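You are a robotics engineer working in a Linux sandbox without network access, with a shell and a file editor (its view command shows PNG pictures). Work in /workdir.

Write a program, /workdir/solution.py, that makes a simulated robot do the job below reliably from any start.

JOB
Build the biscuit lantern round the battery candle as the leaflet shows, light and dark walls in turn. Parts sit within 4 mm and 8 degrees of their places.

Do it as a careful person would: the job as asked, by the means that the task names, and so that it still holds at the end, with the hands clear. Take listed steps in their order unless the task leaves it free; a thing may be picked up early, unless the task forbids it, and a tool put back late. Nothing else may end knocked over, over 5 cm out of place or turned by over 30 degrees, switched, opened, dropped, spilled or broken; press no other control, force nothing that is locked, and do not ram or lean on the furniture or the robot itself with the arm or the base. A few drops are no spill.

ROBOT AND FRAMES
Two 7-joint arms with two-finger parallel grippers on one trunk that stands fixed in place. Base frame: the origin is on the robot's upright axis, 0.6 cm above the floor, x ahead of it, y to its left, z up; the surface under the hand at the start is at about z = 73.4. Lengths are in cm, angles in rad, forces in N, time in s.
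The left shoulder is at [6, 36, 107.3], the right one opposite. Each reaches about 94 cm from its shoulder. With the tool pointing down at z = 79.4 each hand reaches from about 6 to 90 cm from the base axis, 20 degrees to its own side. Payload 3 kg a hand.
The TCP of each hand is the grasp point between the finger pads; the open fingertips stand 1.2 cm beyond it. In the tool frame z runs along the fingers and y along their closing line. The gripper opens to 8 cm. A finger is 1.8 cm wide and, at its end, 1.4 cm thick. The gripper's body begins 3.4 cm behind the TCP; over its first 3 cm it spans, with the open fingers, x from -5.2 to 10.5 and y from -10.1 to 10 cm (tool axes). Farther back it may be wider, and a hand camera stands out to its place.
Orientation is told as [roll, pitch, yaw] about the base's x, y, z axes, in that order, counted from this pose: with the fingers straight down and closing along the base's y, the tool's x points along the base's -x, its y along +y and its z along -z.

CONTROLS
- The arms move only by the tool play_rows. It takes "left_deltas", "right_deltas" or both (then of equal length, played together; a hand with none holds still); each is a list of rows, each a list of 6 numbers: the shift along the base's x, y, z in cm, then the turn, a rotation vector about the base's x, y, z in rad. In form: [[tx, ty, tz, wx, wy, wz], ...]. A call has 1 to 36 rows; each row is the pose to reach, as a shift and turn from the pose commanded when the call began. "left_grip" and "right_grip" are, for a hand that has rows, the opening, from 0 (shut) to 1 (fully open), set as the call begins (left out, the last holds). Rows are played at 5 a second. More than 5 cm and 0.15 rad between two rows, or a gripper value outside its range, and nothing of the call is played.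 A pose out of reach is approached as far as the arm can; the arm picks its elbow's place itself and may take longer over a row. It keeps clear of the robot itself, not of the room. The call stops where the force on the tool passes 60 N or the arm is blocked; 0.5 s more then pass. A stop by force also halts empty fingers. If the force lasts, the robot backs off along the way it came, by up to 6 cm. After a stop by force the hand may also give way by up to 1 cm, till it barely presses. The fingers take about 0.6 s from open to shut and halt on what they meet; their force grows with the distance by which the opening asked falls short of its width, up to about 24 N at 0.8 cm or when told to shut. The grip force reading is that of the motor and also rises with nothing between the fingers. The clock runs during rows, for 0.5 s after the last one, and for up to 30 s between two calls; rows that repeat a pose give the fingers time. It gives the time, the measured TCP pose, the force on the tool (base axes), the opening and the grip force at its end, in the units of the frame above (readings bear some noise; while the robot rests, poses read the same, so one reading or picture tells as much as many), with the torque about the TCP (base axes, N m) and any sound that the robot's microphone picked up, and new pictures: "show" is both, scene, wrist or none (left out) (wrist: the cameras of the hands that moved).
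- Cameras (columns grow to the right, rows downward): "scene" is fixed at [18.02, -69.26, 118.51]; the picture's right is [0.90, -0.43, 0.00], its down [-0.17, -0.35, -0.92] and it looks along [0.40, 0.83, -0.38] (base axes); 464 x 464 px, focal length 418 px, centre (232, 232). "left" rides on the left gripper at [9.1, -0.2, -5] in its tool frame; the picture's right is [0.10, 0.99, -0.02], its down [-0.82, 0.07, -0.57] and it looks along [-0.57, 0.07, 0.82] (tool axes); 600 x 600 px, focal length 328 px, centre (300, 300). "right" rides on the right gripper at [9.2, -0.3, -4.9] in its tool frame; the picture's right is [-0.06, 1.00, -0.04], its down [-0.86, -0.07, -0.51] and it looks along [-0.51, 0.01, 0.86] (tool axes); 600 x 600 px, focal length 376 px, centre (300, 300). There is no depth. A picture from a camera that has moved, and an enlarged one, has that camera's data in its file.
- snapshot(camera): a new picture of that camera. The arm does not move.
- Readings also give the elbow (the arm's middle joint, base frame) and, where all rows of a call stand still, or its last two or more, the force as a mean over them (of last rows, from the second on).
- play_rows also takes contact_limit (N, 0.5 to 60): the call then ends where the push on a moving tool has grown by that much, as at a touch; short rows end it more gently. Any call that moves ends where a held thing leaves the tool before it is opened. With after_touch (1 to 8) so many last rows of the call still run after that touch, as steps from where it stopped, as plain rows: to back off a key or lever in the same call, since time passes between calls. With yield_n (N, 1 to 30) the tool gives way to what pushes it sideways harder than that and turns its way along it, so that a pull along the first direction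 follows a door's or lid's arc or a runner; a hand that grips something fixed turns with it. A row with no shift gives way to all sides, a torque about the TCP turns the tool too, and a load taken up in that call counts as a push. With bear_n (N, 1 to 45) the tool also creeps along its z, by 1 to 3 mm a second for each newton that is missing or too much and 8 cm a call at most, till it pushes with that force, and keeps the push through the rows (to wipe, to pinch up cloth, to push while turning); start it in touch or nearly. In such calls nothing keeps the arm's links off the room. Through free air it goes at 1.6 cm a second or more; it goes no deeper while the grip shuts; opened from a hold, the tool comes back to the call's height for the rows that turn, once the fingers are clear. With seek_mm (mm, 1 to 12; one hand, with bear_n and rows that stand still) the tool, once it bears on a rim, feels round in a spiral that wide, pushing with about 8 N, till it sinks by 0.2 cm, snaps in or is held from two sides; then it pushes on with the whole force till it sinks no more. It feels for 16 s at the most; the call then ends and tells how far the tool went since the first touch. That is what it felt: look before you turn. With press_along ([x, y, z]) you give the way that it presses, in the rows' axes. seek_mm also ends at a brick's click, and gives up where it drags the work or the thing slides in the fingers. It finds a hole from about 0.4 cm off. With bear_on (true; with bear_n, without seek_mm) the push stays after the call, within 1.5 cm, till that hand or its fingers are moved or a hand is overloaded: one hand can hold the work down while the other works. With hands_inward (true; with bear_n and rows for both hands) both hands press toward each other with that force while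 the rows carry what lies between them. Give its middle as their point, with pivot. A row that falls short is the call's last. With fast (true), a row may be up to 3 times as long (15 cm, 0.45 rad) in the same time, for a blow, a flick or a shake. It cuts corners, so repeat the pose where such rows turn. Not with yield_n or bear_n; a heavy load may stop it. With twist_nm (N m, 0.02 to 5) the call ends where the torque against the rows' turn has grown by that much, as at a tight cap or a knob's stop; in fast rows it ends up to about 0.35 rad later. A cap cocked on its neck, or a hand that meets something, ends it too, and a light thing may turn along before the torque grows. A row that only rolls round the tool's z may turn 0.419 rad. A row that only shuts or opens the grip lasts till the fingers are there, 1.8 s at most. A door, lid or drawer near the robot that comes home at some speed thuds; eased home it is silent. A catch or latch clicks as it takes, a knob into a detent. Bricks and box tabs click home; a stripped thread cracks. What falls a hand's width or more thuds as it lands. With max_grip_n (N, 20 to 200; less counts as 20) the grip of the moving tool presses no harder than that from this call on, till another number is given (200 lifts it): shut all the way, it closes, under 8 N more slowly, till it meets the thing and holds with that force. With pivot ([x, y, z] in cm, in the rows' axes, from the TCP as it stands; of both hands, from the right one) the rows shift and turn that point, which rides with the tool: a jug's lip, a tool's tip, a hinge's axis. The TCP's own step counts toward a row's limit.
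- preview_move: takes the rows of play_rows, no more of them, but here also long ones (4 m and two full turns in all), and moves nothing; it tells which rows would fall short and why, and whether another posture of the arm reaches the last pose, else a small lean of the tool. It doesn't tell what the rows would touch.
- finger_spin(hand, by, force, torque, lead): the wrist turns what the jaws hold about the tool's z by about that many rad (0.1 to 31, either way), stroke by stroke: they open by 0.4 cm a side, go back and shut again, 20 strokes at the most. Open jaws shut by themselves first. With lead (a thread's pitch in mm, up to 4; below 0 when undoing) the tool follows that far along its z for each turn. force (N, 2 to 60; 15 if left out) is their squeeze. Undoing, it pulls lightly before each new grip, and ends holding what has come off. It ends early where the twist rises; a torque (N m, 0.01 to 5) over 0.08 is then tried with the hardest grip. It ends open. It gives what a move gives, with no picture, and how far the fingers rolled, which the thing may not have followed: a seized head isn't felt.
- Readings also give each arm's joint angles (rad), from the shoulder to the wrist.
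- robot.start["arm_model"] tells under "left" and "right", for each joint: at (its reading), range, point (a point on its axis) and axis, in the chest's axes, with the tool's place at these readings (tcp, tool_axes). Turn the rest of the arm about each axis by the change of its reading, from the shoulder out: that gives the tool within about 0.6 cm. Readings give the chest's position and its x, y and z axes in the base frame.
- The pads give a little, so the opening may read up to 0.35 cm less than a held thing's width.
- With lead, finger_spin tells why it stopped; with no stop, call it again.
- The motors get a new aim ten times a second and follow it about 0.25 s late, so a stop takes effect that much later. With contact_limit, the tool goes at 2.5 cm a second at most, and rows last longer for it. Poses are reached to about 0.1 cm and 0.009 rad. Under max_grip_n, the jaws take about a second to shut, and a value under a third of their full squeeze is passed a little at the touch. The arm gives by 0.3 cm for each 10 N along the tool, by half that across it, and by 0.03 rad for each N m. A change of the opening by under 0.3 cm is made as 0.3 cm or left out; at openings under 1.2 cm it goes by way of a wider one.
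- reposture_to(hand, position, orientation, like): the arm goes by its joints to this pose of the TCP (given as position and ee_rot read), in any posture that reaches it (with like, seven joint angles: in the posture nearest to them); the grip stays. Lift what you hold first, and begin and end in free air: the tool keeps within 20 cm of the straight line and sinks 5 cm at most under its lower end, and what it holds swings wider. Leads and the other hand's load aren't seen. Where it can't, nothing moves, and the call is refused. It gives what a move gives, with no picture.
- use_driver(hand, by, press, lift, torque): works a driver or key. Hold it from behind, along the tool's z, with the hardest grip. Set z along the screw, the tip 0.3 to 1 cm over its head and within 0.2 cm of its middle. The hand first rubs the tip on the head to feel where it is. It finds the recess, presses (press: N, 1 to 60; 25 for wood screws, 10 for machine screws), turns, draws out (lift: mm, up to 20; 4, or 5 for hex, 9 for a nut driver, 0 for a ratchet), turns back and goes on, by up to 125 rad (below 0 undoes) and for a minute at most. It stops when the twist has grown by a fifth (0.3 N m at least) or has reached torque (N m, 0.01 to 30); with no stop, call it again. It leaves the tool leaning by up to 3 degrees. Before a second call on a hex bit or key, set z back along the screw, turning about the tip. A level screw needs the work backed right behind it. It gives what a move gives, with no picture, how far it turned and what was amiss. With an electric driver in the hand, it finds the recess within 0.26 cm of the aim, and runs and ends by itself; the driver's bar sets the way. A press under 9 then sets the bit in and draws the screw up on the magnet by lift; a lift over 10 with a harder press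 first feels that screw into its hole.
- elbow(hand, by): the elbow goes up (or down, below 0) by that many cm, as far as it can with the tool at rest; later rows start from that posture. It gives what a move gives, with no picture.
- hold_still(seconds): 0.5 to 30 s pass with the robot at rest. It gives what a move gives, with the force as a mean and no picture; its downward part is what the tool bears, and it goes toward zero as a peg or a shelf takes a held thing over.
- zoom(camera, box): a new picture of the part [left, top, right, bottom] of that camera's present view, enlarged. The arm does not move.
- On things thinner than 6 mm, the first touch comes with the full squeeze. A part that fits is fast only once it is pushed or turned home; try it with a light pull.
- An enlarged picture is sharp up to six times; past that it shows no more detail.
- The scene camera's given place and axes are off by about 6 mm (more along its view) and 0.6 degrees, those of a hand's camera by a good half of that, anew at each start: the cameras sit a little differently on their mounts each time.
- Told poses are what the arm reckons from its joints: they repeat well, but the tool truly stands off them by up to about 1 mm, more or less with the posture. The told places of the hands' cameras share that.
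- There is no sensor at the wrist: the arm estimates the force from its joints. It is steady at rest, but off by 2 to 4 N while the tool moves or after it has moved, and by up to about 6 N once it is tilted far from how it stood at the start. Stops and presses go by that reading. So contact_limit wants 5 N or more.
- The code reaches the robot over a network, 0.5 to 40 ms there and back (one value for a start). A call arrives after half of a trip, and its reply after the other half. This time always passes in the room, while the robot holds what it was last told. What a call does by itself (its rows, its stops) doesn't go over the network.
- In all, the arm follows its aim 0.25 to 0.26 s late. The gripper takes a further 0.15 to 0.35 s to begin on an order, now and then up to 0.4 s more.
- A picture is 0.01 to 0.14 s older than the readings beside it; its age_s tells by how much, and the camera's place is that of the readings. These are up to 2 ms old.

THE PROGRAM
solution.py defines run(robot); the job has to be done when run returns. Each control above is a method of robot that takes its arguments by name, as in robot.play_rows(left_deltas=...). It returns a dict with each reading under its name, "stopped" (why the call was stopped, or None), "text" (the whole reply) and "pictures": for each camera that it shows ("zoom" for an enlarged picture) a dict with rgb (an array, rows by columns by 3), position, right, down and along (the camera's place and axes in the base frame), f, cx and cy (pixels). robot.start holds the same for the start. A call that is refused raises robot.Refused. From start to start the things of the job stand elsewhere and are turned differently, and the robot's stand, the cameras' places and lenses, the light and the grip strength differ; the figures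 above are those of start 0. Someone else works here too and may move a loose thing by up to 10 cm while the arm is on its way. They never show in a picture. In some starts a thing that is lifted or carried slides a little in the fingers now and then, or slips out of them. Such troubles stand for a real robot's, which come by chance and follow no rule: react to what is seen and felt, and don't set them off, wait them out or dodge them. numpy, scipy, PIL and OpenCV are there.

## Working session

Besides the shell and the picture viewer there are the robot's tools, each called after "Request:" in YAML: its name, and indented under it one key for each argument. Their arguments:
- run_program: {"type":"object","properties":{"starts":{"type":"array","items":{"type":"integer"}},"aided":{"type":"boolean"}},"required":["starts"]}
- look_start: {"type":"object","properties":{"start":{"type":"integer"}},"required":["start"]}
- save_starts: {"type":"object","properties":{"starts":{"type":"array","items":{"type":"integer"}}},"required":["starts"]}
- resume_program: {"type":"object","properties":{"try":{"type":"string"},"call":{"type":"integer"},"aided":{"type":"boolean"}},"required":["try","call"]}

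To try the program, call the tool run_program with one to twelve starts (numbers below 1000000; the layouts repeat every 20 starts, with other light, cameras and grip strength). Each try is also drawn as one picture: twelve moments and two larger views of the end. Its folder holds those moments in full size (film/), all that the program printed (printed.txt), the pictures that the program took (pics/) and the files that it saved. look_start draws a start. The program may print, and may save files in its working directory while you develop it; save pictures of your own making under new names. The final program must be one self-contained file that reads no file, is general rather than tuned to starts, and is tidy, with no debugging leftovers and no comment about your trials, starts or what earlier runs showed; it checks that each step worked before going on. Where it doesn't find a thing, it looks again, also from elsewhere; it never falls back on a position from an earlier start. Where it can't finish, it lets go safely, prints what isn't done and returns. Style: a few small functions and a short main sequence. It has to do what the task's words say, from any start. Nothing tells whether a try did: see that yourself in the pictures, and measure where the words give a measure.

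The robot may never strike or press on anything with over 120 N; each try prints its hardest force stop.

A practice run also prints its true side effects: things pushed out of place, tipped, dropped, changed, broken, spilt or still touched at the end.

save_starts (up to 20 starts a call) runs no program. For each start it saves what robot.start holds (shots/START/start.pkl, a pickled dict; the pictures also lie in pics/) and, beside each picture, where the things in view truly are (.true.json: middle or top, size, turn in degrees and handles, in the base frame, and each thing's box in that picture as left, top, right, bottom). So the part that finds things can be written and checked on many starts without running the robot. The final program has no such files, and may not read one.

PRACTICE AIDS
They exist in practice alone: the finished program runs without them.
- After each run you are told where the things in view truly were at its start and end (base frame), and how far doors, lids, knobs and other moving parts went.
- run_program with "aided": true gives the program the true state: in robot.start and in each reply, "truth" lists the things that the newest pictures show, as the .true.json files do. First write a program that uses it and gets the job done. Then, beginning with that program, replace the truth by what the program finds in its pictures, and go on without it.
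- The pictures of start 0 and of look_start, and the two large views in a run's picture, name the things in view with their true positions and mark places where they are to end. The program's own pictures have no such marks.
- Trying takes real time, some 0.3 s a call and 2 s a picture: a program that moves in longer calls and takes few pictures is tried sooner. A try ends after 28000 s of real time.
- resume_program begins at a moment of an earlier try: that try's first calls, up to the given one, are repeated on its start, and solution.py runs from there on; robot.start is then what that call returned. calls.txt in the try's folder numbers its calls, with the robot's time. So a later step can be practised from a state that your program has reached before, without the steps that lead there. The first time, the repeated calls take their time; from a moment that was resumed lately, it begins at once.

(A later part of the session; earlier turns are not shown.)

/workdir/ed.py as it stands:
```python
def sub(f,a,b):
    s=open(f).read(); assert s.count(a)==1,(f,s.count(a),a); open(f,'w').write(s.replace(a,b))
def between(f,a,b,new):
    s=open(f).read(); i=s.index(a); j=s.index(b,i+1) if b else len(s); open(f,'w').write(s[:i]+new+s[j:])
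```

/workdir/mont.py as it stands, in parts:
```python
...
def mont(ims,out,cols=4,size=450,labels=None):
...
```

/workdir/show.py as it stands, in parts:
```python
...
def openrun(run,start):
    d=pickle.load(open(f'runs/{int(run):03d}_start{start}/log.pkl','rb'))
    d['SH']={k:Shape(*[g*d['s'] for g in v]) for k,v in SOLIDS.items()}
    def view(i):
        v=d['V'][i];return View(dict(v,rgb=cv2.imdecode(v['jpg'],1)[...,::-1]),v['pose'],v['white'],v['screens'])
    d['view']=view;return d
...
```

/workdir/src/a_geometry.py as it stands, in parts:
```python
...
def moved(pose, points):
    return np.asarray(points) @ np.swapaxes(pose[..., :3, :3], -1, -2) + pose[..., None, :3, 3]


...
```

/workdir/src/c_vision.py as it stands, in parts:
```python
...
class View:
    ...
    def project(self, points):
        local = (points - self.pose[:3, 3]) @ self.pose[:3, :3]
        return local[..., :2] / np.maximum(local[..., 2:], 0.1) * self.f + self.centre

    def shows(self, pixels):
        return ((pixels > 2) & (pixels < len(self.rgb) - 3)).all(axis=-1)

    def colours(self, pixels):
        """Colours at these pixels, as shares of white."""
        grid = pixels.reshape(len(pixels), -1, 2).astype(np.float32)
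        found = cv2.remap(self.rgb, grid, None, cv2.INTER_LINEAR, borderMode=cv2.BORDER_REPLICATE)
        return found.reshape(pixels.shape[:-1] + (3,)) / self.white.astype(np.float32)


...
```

Request:
run_program:
  starts: [205,209,215,210,218,214]

```text
start 205: the program ran to its end; ended at 175 s after 83 calls; force stops 0; side effects: none; picture: runs/017_start205/film.png
truly, at the start (base frame, cm): battery candle middle [45.9, -0.1, 75.5], turned -83.0 degrees; star wall middle [55.4, 23.2, 78.7], turned 104.0 degrees; arch wall middle [63.2, 24.6, 78.7], turned 100.0 degrees; star wall middle [72.5, 15.4, 78.7], turned -93.0 degrees; arch wall middle [63.2, 14.6, 78.7], turned 103.0 degrees; star wall middle [74.3, 23.4, 78.7], turned 89.0 degrees; arch wall middle [57.2, 16.3, 78.7], turned -93.0 degrees; lantern roof middle [71.3, -18.3, 77.7], turned -86.0 degrees; large ring biscuit middle [55.6, -29.3, 75.0], turned 58.0 degrees; small ring biscuit middle [47.2, -11.6, 75.1], turned 99.0 degrees; meringue dome middle [50.8, 26.3, 75.6], turned -88.0 degrees; crescent topper middle [49.3, -25.9, 77.4], turned 60.0 degrees; lantern base middle [66.4, 0.3, 75.9], turned -93.0 degrees; wooden parts board middle [64.4, 0.4, 74.6], turned -93.0 degrees; cookie pack middle [55.7, -37.5, 78.0], turned -99.0 degrees; cookie pack middle [71.6, -38.9, 75.1], turned -123.0 degrees
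truly, at the end (base frame, cm): battery candle middle [45.9, -0.1, 75.5], turned -83.0 degrees; star wall middle [55.4, 23.2, 78.7], turned 104.0 degrees; arch wall middle [63.2, 24.6, 78.7], turned 100.0 degrees; star wall middle [72.5, 15.4, 78.7], turned -93.0 degrees; arch wall middle [63.2, 14.6, 78.7], turned 103.0 degrees; star wall middle [74.3, 23.4, 78.7], turned 89.0 degrees; arch wall middle [57.2, 16.3, 78.7], turned -93.0 degrees; lantern roof middle [71.3, -18.3, 77.7], turned -86.0 degrees; large ring biscuit middle [55.6, -29.3, 75.0], turned 58.0 degrees; small ring biscuit middle [47.2, -11.6, 75.1], turned 99.0 degrees; meringue dome middle [50.8, 26.3, 75.6], turned -88.0 degrees; crescent topper middle [49.3, -25.9, 77.4], turned 60.0 degrees; cookie pack middle [55.7, -37.5, 78.0], turned -99.0 degrees; cookie pack middle [48.0, -48.9, 75.1], turned -86.0 degrees; cookie pack middle [61.1, -48.5, 75.1], turned -95.0 degrees; brown carton left bottom flap middle [48.3, -62.3, 74.4], turned to 0.0 degrees (shut 90.0, open 0.0)
truly, parts that move: brown carton left wall turns from 90 (shut) to 0 (open) degrees: 2 at the start, 2 to 2 on the way, 2 at the end; brown carton left bottom flap turns from 90 (shut) to 0 (open) degrees: 0 at the start, 0 to 0 on the way, 0 at the end

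start 209: the program ran to its end; ended at 179 s after 83 calls; force stops 0; side effects: none; picture: runs/017_start209/film.png
truly, at the start (base frame, cm): battery candle middle [79.3, 9.7, 77.3], turned 106.0 degrees; star wall middle [64.1, 28.4, 79.8], turned 74.0 degrees; arch wall middle [55.9, 28.5, 79.8], turned 66.0 degrees; star wall middle [62.5, 18.6, 79.8], turned 95.0 degrees; arch wall middle [56.9, 18.6, 79.8], turned 84.0 degrees; star wall middle [70.4, 26.0, 79.8], turned 77.0 degrees; arch wall middle [70.0, 17.1, 79.8], turned 93.0 degrees; lantern roof middle [69.7, -20.5, 78.8], turned -104.0 degrees; large ring biscuit middle [49.7, 10.3, 76.3], turned 169.0 degrees; small ring biscuit middle [45.4, -9.7, 76.3], turned -138.0 degrees; meringue dome middle [80.5, 1.0, 76.3], turned 91.0 degrees; crescent topper middle [47.6, -22.3, 78.5], turned -102.0 degrees; cookie pack middle [65.6, -36.4, 78.9], turned -89.0 degrees; folded teal t-shirt middle [69.9, 51.3, 77.5], turned -95.0 degrees; cookie pack middle [46.2, -34.5, 76.4], turned -106.0 degrees; folded teal t-shirt middle [70.5, 50.5, 75.5], turned -98.0 degrees
truly, at the end (base frame, cm): battery candle middle [79.3, 9.7, 77.3], turned 106.0 degrees; star wall middle [64.1, 28.4, 79.8], turned 74.0 degrees; arch wall middle [55.9, 28.5, 79.8], turned 66.0 degrees; star wall middle [62.5, 18.6, 79.8], turned 95.0 degrees; arch wall middle [56.9, 18.6, 79.8], turned 84.0 degrees; star wall middle [70.4, 26.0, 79.8], turned 77.0 degrees; arch wall middle [70.0, 17.1, 79.8], turned 93.0 degrees; lantern roof middle [69.7, -20.5, 78.8], turned -104.0 degrees; large ring biscuit middle [49.7, 10.3, 76.3], turned 169.0 degrees; small ring biscuit middle [45.4, -9.7, 76.3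], turned -138.0 degrees; meringue dome middle [80.5, 1.0, 76.3], turned 91.0 degrees; crescent topper middle [47.6, -22.3, 78.5], turned -102.0 degrees; cookie pack middle [45.3, -43.2, 76.4], turned -104.0 degrees; cookie pack middle [46.2, -34.5, 76.4], turned -106.0 degrees; cookie pack middle [56.8, -47.7, 76.4], turned -93.0 degrees; brown carton left bottom flap middle [43.9, -59.1, 75.6], turned to 0.0 degrees (shut 90.0, open 0.0)
truly, parts that move: brown carton left wall turns from 90 (shut) to 0 (open) degrees: 2 at the start, 2 to 2 on the way, 2 at the end; brown carton left bottom flap turns from 90 (shut) to 0 (open) degrees: 0 at the start, 0 to 0 on the way, 0 at the end

start 215: the program ran to its end; ended at 178 s after 83 calls; force stops 0; side effects: none; picture: runs/017_start215/film.png
truly, at the start (base frame, cm): battery candle middle [63.7, 20.0, 76.2], turned 76.0 degrees; star wall middle [75.0, 12.4, 78.8], turned -92.0 degrees; arch wall middle [68.9, 20.5, 78.8], turned 80.0 degrees; star wall middle [65.5, 10.8, 78.8], turned 93.0 degrees; arch wall middle [59.6, 21.6, 78.8], turned 88.0 degrees; star wall middle [74.0, 21.6, 78.8], turned 89.0 degrees; arch wall middle [56.9, 14.4, 78.8], turned -82.0 degrees; lantern roof middle [74.1, -19.8, 77.8], turned -170.0 degrees; large ring biscuit middle [54.5, 2.8, 75.2], turned 9.0 degrees; small ring biscuit middle [55.4, -13.6, 75.2], turned -146.0 degrees; meringue dome middle [47.7, -20.7, 75.0], turned -166.0 degrees; crescent topper middle [53.2, -30.3, 77.5], turned -47.0 degrees; folded teal t-shirt middle [70.3, 45.8, 76.3], turned -91.0 degrees; folded teal t-shirt middle [70.9, 45.1, 74.3], turned -93.0 degrees; cookie pack middle [56.9, -41.0, 75.9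], turned 47.0 degrees; lantern base middle [69.1, -3.2, 76.0], turned -92.0 degrees
truly, at the end (base frame, cm):

start 210: the program ran to its end; ended at 185 s after 83 calls; force stops 0; side effects: none; picture: runs/017_start210/film.png
truly, at the start (base frame, cm): battery candle middle [59.7, 21.4, 77.4], turned -102.0 degrees; star wall middle [79.0, 17.0, 79.9], turned 89.0 degrees; arch wall middle [69.4, 27.3, 79.9], turned 70.0 degrees; star wall middle [62.8, 24.5, 79.9], turned -88.0 degrees; arch wall middle [64.1, 17.3, 79.9], turned 89.0 degrees; star wall middle [79.2, 25.2, 79.9], turned 89.0 degrees; arch wall middle [71.5, 17.2, 79.9], turned -91.0 degrees; lantern roof middle [83.1, -21.1, 78.9], turned -142.0 degrees; large ring biscuit middle [66.9, -16.3, 76.4], turned 8.0 degrees; small ring biscuit middle [64.4, -25.9, 76.4], turned -145.0 degrees; meringue dome middle [54.1, -9.9, 76.3], turned -65.0 degrees; crescent topper middle [60.0, -20.8, 78.6], turned -73.0 degrees; cookie pack middle [61.9, -35.3, 78.9], turned -41.0 degrees; lantern base middle [73.6, 2.0, 77.2], turned -91.0 degrees; cookie pack middle [76.7, -34.8, 76.5], turned -118.0 degrees; wooden parts board middle [71.7, 2.1, 75.9], turned -91.0 degrees
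truly, at the end (base frame, cm): battery candle middle [59.7, 21.4, 77.4], turned -102.0 degrees; star wall middle [79.0, 17.0, 79.9], turned 89.0 degrees; arch wall middle [69.4, 27.3, 79.9], turned 70.0 degrees; star wall middle [62.8, 24.5, 79.9], turned -88.0 degrees; arch wall middle [64.1, 17.3, 79.9], turned 89.0 degrees; star wall middle [79.2, 25.2, 79.9], turned 89.0 degrees; arch wall middle [71.5, 17.2, 79.9], turned -91.0 degrees; lantern roof middle [83.1, -21.1, 78.9], turned -142.0 degrees; large ring biscuit middle [66.9, -16.3, 76.4], turned 8.0 degrees; small ring biscuit middle [64.4, -25.9, 76.4], turned -145.0 degrees; meringue dome middle [54.1, -9.9, 76.3], turned -65.0 degrees; crescent topper middle [60.0, -20.8, 78.6], turned -73.0 degrees; cookie pack middle [56.3, -45.2, 76.5], turned -107.0 degrees; cookie pack middle [61.9, -35.3, 78.9], turned -41.0 degrees; brown carton left bottom flap middle [58.1, -61.2, 75.7], turned to 0.0 degrees (shut 90.0, open 0.0); brown carton front bottom flap middle [57.6, -64.7, 75.1], turned to 0.0 degrees (shut 90.0, open 0.0)
truly, parts that move: brown carton left bottom flap turns from 90 (shut) to 0 (open) degrees: 0 at the start, 0 to 0 on the way, 0 at the end; brown carton front bottom flap turns from 90 (shut) to 0 (open) degrees: 0 at the start, 0 to 0 on the way, 0 at the end

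start 218: the program ran to its end; ended at 182 s after 84 calls; force stops 0; side effects: none; picture: runs/017_start218/film.png
truly, at the start (base frame, cm): battery candle middle [49.7, -12.8, 75.7], turned 174.0 degrees; star wall middle [72.7, 19.1, 78.9], turned 90.0 degrees; arch wall middle [66.6, 28.3, 78.9], turned 92.0 degrees; star wall middle [57.4, 18.7, 78.9], turned 97.0 degrees; arch wall middle [65.2, 21.0, 78.9], turned 100.0 degrees; star wall middle [71.7, 28.7, 78.9], turned 86.0 degrees; arch wall middle [56.4, 28.6, 78.9], turned 79.0 degrees; lantern roof middle [77.9, -16.9, 77.8], turned -39.0 degrees; large ring biscuit middle [53.8, -2.9, 75.2], turned 98.0 degrees; small ring biscuit middle [50.6, -25.3, 74.8], turned 39.0 degrees; meringue dome middle [56.1, -14.7, 75.7], turned -64.0 degrees; crescent topper middle [53.7, -22.2, 77.6], turned -30.0 degrees; cookie pack middle [58.2, -36.1, 77.6], turned -80.0 degrees; cookie pack middle [76.1, -35.4, 75.3], turned -91.0 degrees; cookie pack middle [69.5, -43.9, 77.6], turned -83.0 degrees; cookie pack middle [54.8, -46.9, 76.1], turned 86.0 degrees
truly, at the end (base frame, cm): battery candle middle [49.7, -12.8, 75.7], turned 174.0 degrees; star wall middle [72.7, 19.1, 78.9], turned 90.0 degrees; arch wall middle [66.6, 28.3, 78.9], turned 92.0 degrees; star wall middle [57.4, 18.7, 78.9], turned 97.0 degrees; arch wall middle [65.2, 21.0, 78.9], turned 100.0 degrees; star wall middle [71.7, 28.7, 78.9], turned 86.0 degrees; arch wall middle [56.4, 28.6, 78.9], turned 79.0 degrees; lantern roof middle [77.9, -16.9, 77.8], turned -39.0 degrees; large ring biscuit middle [53.8, -2.9, 75.2], turned 98.0 degrees; small ring biscuit middle [50.6, -25.3, 74.8], turned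 39.0 degrees; meringue dome middle [56.1, -14.7, 75.7], turned -64.0 degrees; crescent topper middle [53.7, -22.2, 77.6], turned -30.0 degrees; cookie pack middle [54.8, -46.9, 76.1], turned 86.0 degrees; cookie pack middle [58.2, -36.1, 77.6], turned -80.0 degrees; brown carton left bottom flap middle [51.7, -63.6, 74.4], turned to 0.0 degrees (shut 90.0, open 0.0); cookie pack middle [69.5, -43.9, 77.6], turned -83.0 degrees
truly, parts that move: brown carton left bottom flap turns from 90 (shut) to 0 (open) degrees: 0 at the start, 0 to 0 on the way, 0 at the end

start 214: the program ran to its end; ended at 185 s after 84 calls; force stops 0; side effects: none; picture: runs/017_start214/film.png
truly, at the start (base frame, cm): battery candle middle [48.5, 19.1, 74.7], turned 68.0 degrees; star wall middle [56.6, 27.0, 78.2], turned 92.0 degrees; arch wall middle [66.1, 37.3, 78.2], turned 84.0 degrees; star wall middle [72.7, 30.3, 78.2], turned 97.0 degrees; arch wall middle [55.4, 36.8, 78.2], turned 98.0 degrees; star wall middle [69.4, 37.3, 78.2], turned 114.0 degrees; arch wall middle [65.4, 29.5, 78.2], turned 97.0 degrees; lantern roof middle [80.0, -5.9, 77.2], turned -47.0 degrees; large ring biscuit middle [59.9, 1.7, 74.8], turned 92.0 degrees; small ring biscuit middle [56.0, 11.2, 74.8], turned -139.0 degrees; meringue dome middle [49.8, 11.7, 74.1], turned -64.0 degrees; crescent topper middle [57.2, -12.8, 77.0], turned -139.0 degrees; cookie pack middle [64.0, -24.8, 75.9], turned 36.0 degrees; wooden parts board middle [67.5, 14.6, 74.3], turned -83.0 degrees; lantern base middle [69.4, 14.8, 75.6], turned -83.0 degrees; cookie pack middle [58.7, -35.7, 77.5], turned -70.0 degrees
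truly, at the end (base frame, cm): battery candle middle [48.5, 19.1, 74.7], turned 68.0 degrees; star wall middle [56.6, 27.0, 78.2], turned 92.0 degrees; arch wall middle [66.1, 37.3, 78.2], turned 84.0 degrees; star wall middle [72.7, 30.3, 78.2], turned 97.0 degrees; arch wall middle [55.4, 36.8, 78.2], turned 98.0 degrees; star wall middle [69.4, 37.3, 78.2], turned 114.0 degrees; arch wall middle [65.4, 29.5, 78.2], turned 97.0 degrees; lantern roof middle [80.0, -5.9, 77.2], turned -47.0 degrees; large ring biscuit middle [59.9, 1.7, 74.8], turned 92.0 degrees; small ring biscuit middle [56.0, 11.2, 74.8], turned -139.0 degrees; meringue dome middle [49.8, 11.7, 74.1], turned -64.0 degrees; crescent topper middle [57.2, -12.8, 77.0], turned -139.0 degrees; cookie pack middle [58.7, -35.7, 77.5], turned -70.0 degrees; brown carton left bottom flap middle [57.1, -52.8, 74.1], turned to 0.0 degrees (shut 90.0, open 0.0); brown carton front bottom flap middle [58.0, -56.2, 73.4], turned to 0.0 degrees (shut 90.0, open 0.0); brown carton left wall middle [65.0, -49.7, 74.1], turned to 2.0 degrees (shut 90.0, open 0.0)
truly, parts that move: brown carton left wall turns from 90 (shut) to 0 (open) degrees: 2 at the start, 2 to 2 on the way, 2 at the end; brown carton left bottom flap turns from 90 (shut) to 0 (open) degrees: 0 at the start, 0 to 0 on the way, 0 at the end; brown carton front bottom flap turns from 90 (shut) to 0 (open) degrees: 0 at the start, 0 to 0 on the way, 0 at the end
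```

```bash
cd /workdir && grep -h TEXT runs/017_start205/log.txt | cut -c1-400; grep -h "play" runs/017_start205/log.txt | cut -c1-200; cat > t21.py <<'E'
from show import *
def heights(views,board,centre):
    cell=0.2
    grid=np.dstack([*(np.indices((151,151))-75)*cell,np.zeros((151,151))])+centre*[1,1,0]
    levels=np.arange(-1.2,11,0.3);S=[]
    for z in levels:
        pts=moved(board,grid+z*Z);F=[];C=[]
        for v in views:
            px=v.project(pts);flat=np.sqrt(v.colours(px))
            vivid=2*flat-1.4*flat.mean(axis=2,keepdims=True)
            slope=(cv2.Sobel(vivid,-1,0,1)+1j*cv2.Sobel(vivid,-1,1,0))/4
            F.append(np.sum(slope**2,axis=2)/(np.sum(abs(slope)**2,axis=2)+0.035**2));C.append(flat)
        F=np.array(F);m=F.mean(0);a=np.sort((F*np.conj(m)/(abs(m)+1e-9)).real,axis=0)
        S.append(a[0])
    S=np.array(S)
    ok=S>0.3
    lab,n=ndimage.label(ok,np.array([np.zeros((3,3)),np.ones((3,3)),np.zeros((3,3))]))
    ok&=np.bincount(lab.ravel())[lab]>=12
    H=np.where(ok,levels[:,None,None],-2).max(0)
    return H,np.mean([v.colours(v.project(moved(board,grid-1.2*Z)))*v.white for v in views],0)
ims=[]
for s in (205,209,215,210,218,214):
    d=openrun(17,s)
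    for r in d['R'][-3:-1]:
        V=[d['view'](i) for i in r['views']];t=time.time()
        H,im=heights(V,d['board'],moved(inv(d['board']),[r['target']])[0])
        ims+=[im[...,::-1].astype(np.uint8),cv2.applyColorMap(((H+2)/13*255).astype(np.uint8),cv2.COLORMAP_TURBO)]
print(time.time()-t)
mont(ims,'v/a.jpg',6,280,['']*len(ims))
d=openrun(17,205);mont([d['view'](i).rgb[...,::-1].astype(np.uint8) for r in d['R'][-3:] for i in r['views']],'v/b.jpg',4,380,['']*12)
E
python3 t21.py
```

```text
 156.0 c82   TEXT [] [ 85.04 -33.53 101.81  -0.    -0.     0.     0.  ] [-0.019, 1.047, 0.152, 0.574, -0.134, 1.524, 0.061]
 156.0 c82   play right {} miss [14.96 -3.53 -1.81 | 0.1 -0.1 -0.1] gap 8.0 0.0 F [ 0.4 -0.2 -0.5] it fell short
 174.8 c83   play right {'contact_limit': 50} miss [0.01 -0.06 -0.05 | 0.1 -0.2 0.0] gap 8.0 0.1 F [0.5 1.7 0.2] 
0.5326285362243652
```

View /workdir/v/a.jpg

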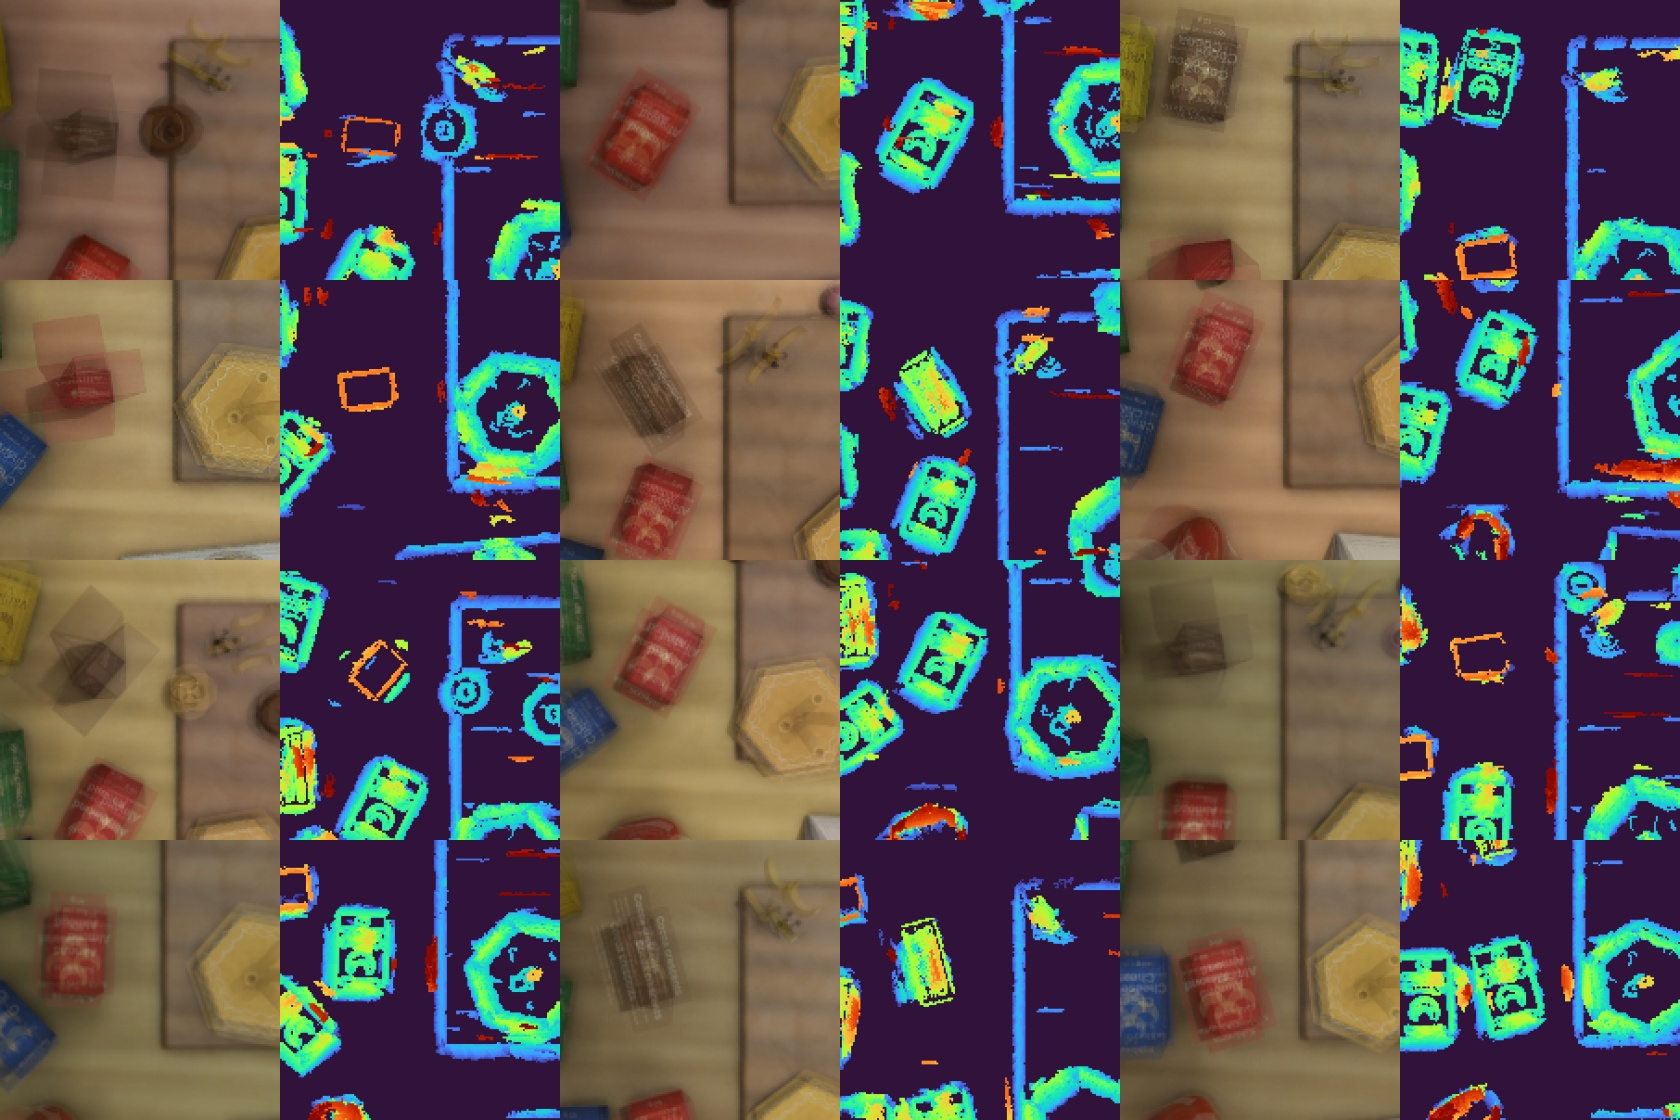

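View /workdir/v/b.jpg

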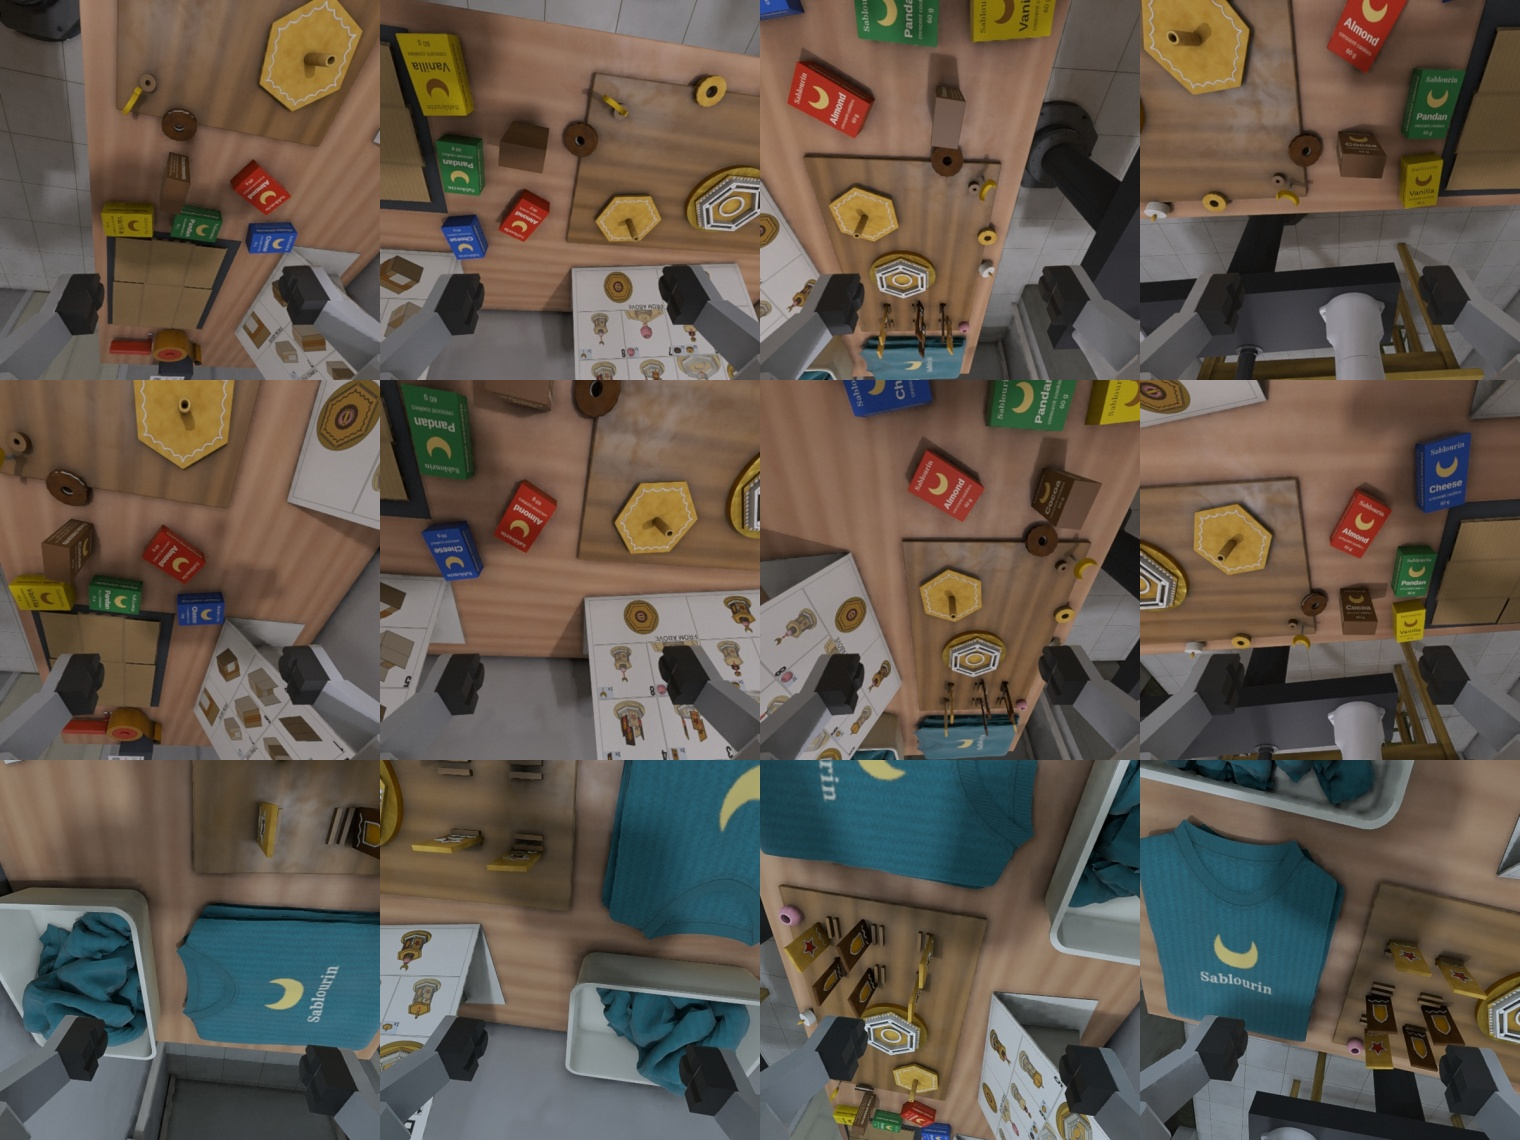

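```bash
cd /workdir && python3 - <<'E'
from ed import *
between('t21.py',"    levels=np","ims=[]","""    H=np.full(grid.shape[:2],-2.)
    for z in np.arange(0.4,16,0.4):
        pts=moved(board,grid+z*Z);F=[];seen=True
        for v in views:
            px=v.project(pts);flat=np.sqrt(v.colours(px));seen=seen&v.shows(px)
            vivid=2*flat-1.4*flat.mean(axis=2,keepdims=True)
            slope=(cv2.Sobel(vivid,-1,0,1)+1j*cv2.Sobel(vivid,-1,1,0))/4
            F.append(np.sum(slope**2,axis=2)/(np.sum(abs(slope)**2,axis=2)+E**2))
        m=np.mean(F,0)
        lab,n=ndimage.label(abs(m)>TH,np.ones((3,3)))
        tot=np.bincount(lab.ravel(),abs(m).ravel());st=np.hypot(*[np.bincount(lab.ravel(),a.ravel()) for a in(m.real,m.imag)])
        H[(lab>0)&((tot-st)[lab]>K)]=z
    return H,np.mean([v.colours(v.project(moved(board,grid-1.2*Z)))*v.white for v in views],0)
E,TH,K=map(float,sys.argv[1:])
""")
sub('t21.py',"d['R'][-3:-1]","d['R'][-3:]")
sub('t21.py',"6,280","6,230")
E
python3 t21.py 0.05 0.6 8
```

```text
0.5297806262969971
```

View /workdir/v/a.jpg

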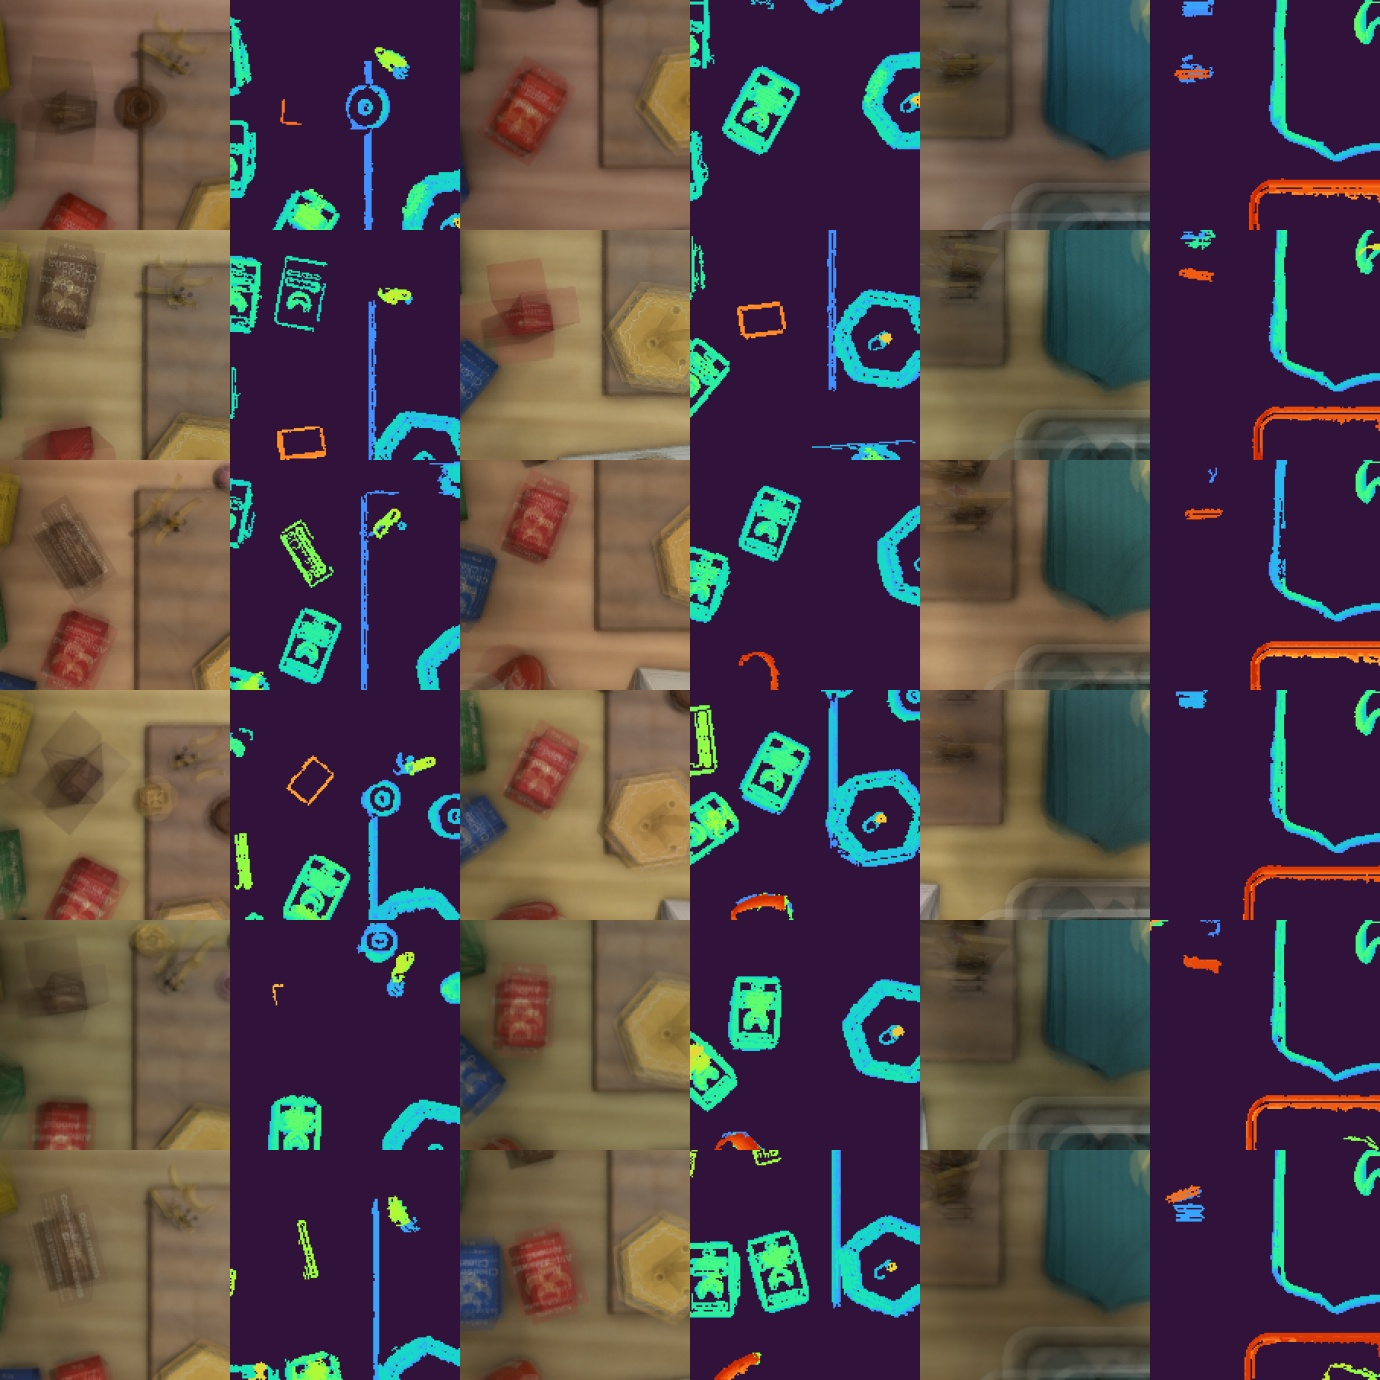

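```bash
cd /workdir && python3 t21.py 0.03 0.6 8
```

```text
0.5058231353759766
```

View /workdir/v/a.jpg

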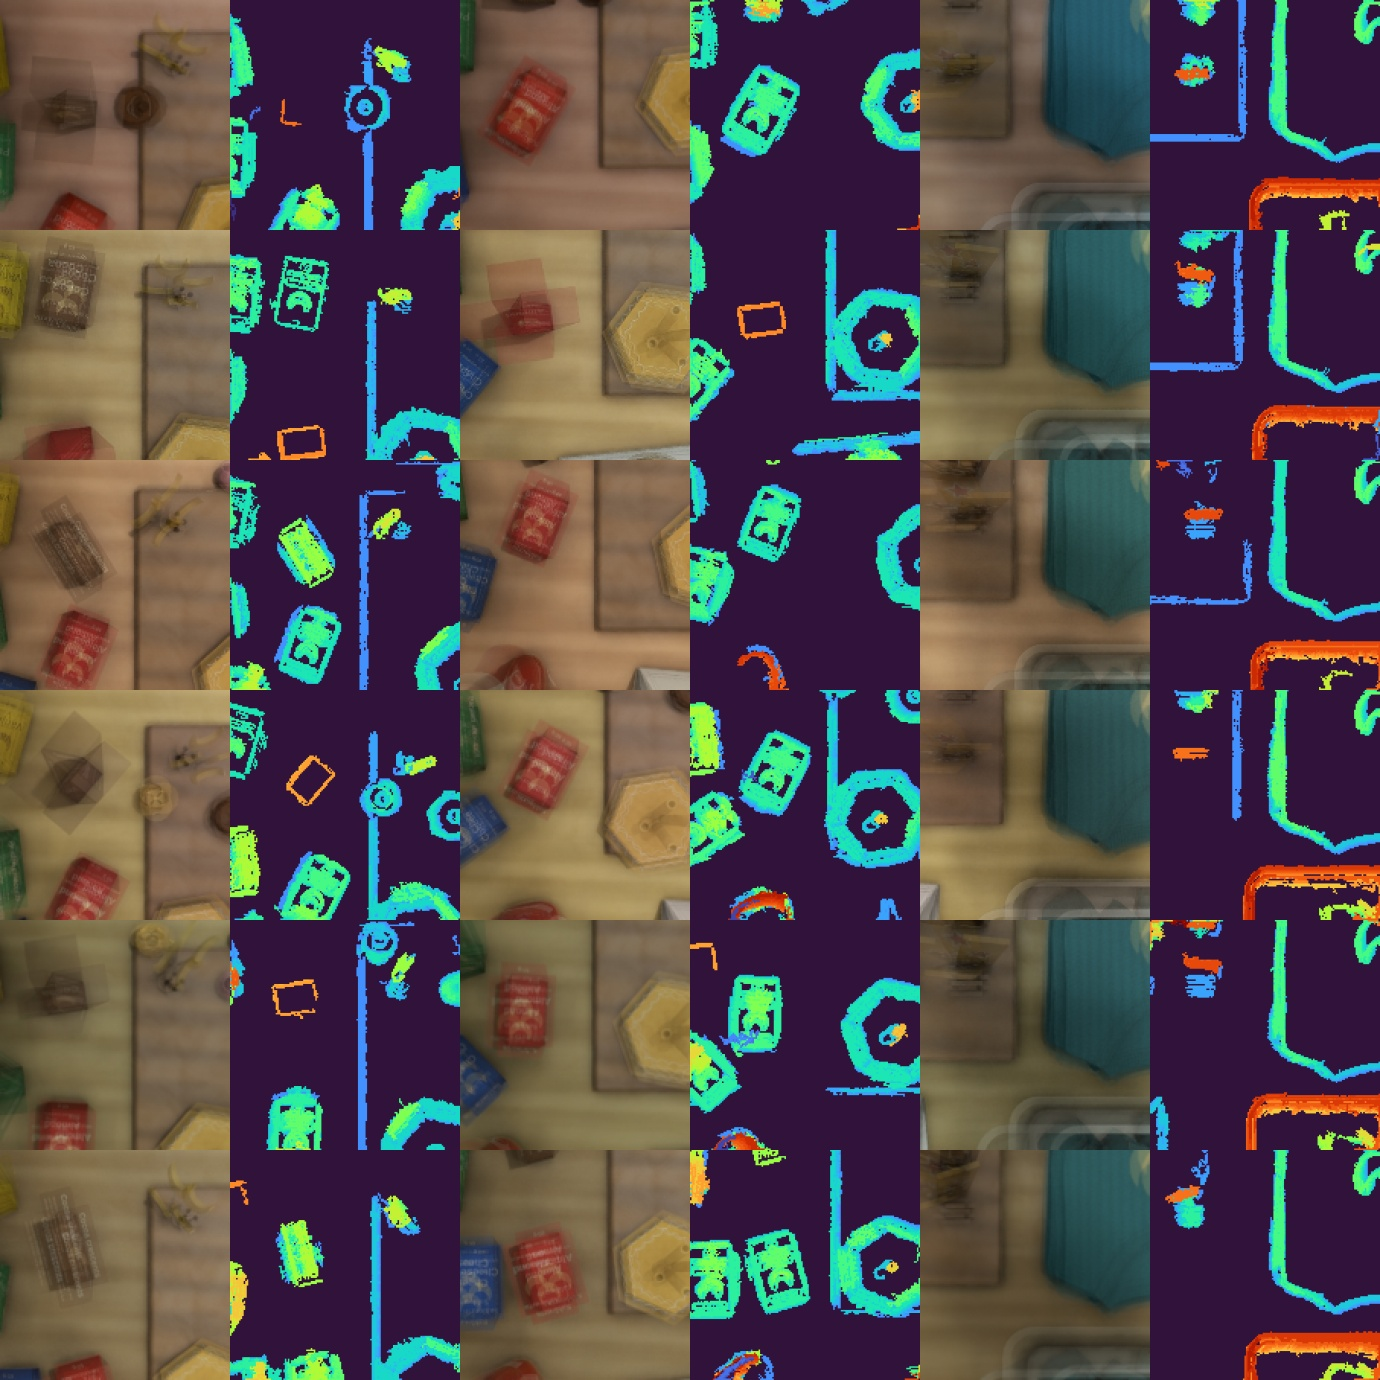

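```bash
cd /workdir && python3 - <<'E'
from ed import *
between('t21.py',"    H=np.full","E,TH,K","""    H=np.full(grid.shape[:2],-2.)
    for z in np.arange(0.4,24,0.4):
        pts=moved(board,grid+z*Z);F=[];seen=0
        for v in views:
            px=v.project(pts);flat=np.sqrt(v.colours(px));seen=seen+v.shows(px)
            vivid=2*flat-1.4*flat.mean(axis=2,keepdims=True)
            slope=(cv2.Sobel(vivid,-1,0,1)+1j*cv2.Sobel(vivid,-1,1,0))/4
            F.append(v.shows(px)*np.sum(slope**2,axis=2)/(np.sum(abs(slope)**2,axis=2)+E**2))
        m=np.sum(F,0)/np.maximum(seen,3.5)
        on=abs(m)>TH
        lab,n=ndimage.label(ndimage.maximum_filter(on,4));lab=lab*on
        tot=np.bincount(lab.ravel(),abs(m).ravel());st=np.hypot(*[np.bincount(lab.ravel(),a.ravel()) for a in(m.real,m.imag)])
        H[(lab>0)&((tot-st)[lab]>K)]=z
    return H,np.mean([v.colours(v.project(moved(board,grid-1.2*Z)))*v.white for v in views],0)
""")
sub('t21.py',"(151,151))-75","(201,201))-100");sub('t21.py',"zeros((151,151))","zeros((201,201))")
sub('t21.py',"(H+2)/13","(H+2)/26")
sub('t21.py',"d=openrun(17,205);","d=openrun(17,210);")
E
python3 t21.py 0.03 0.6 10
```

```text
1.5225653648376465
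```

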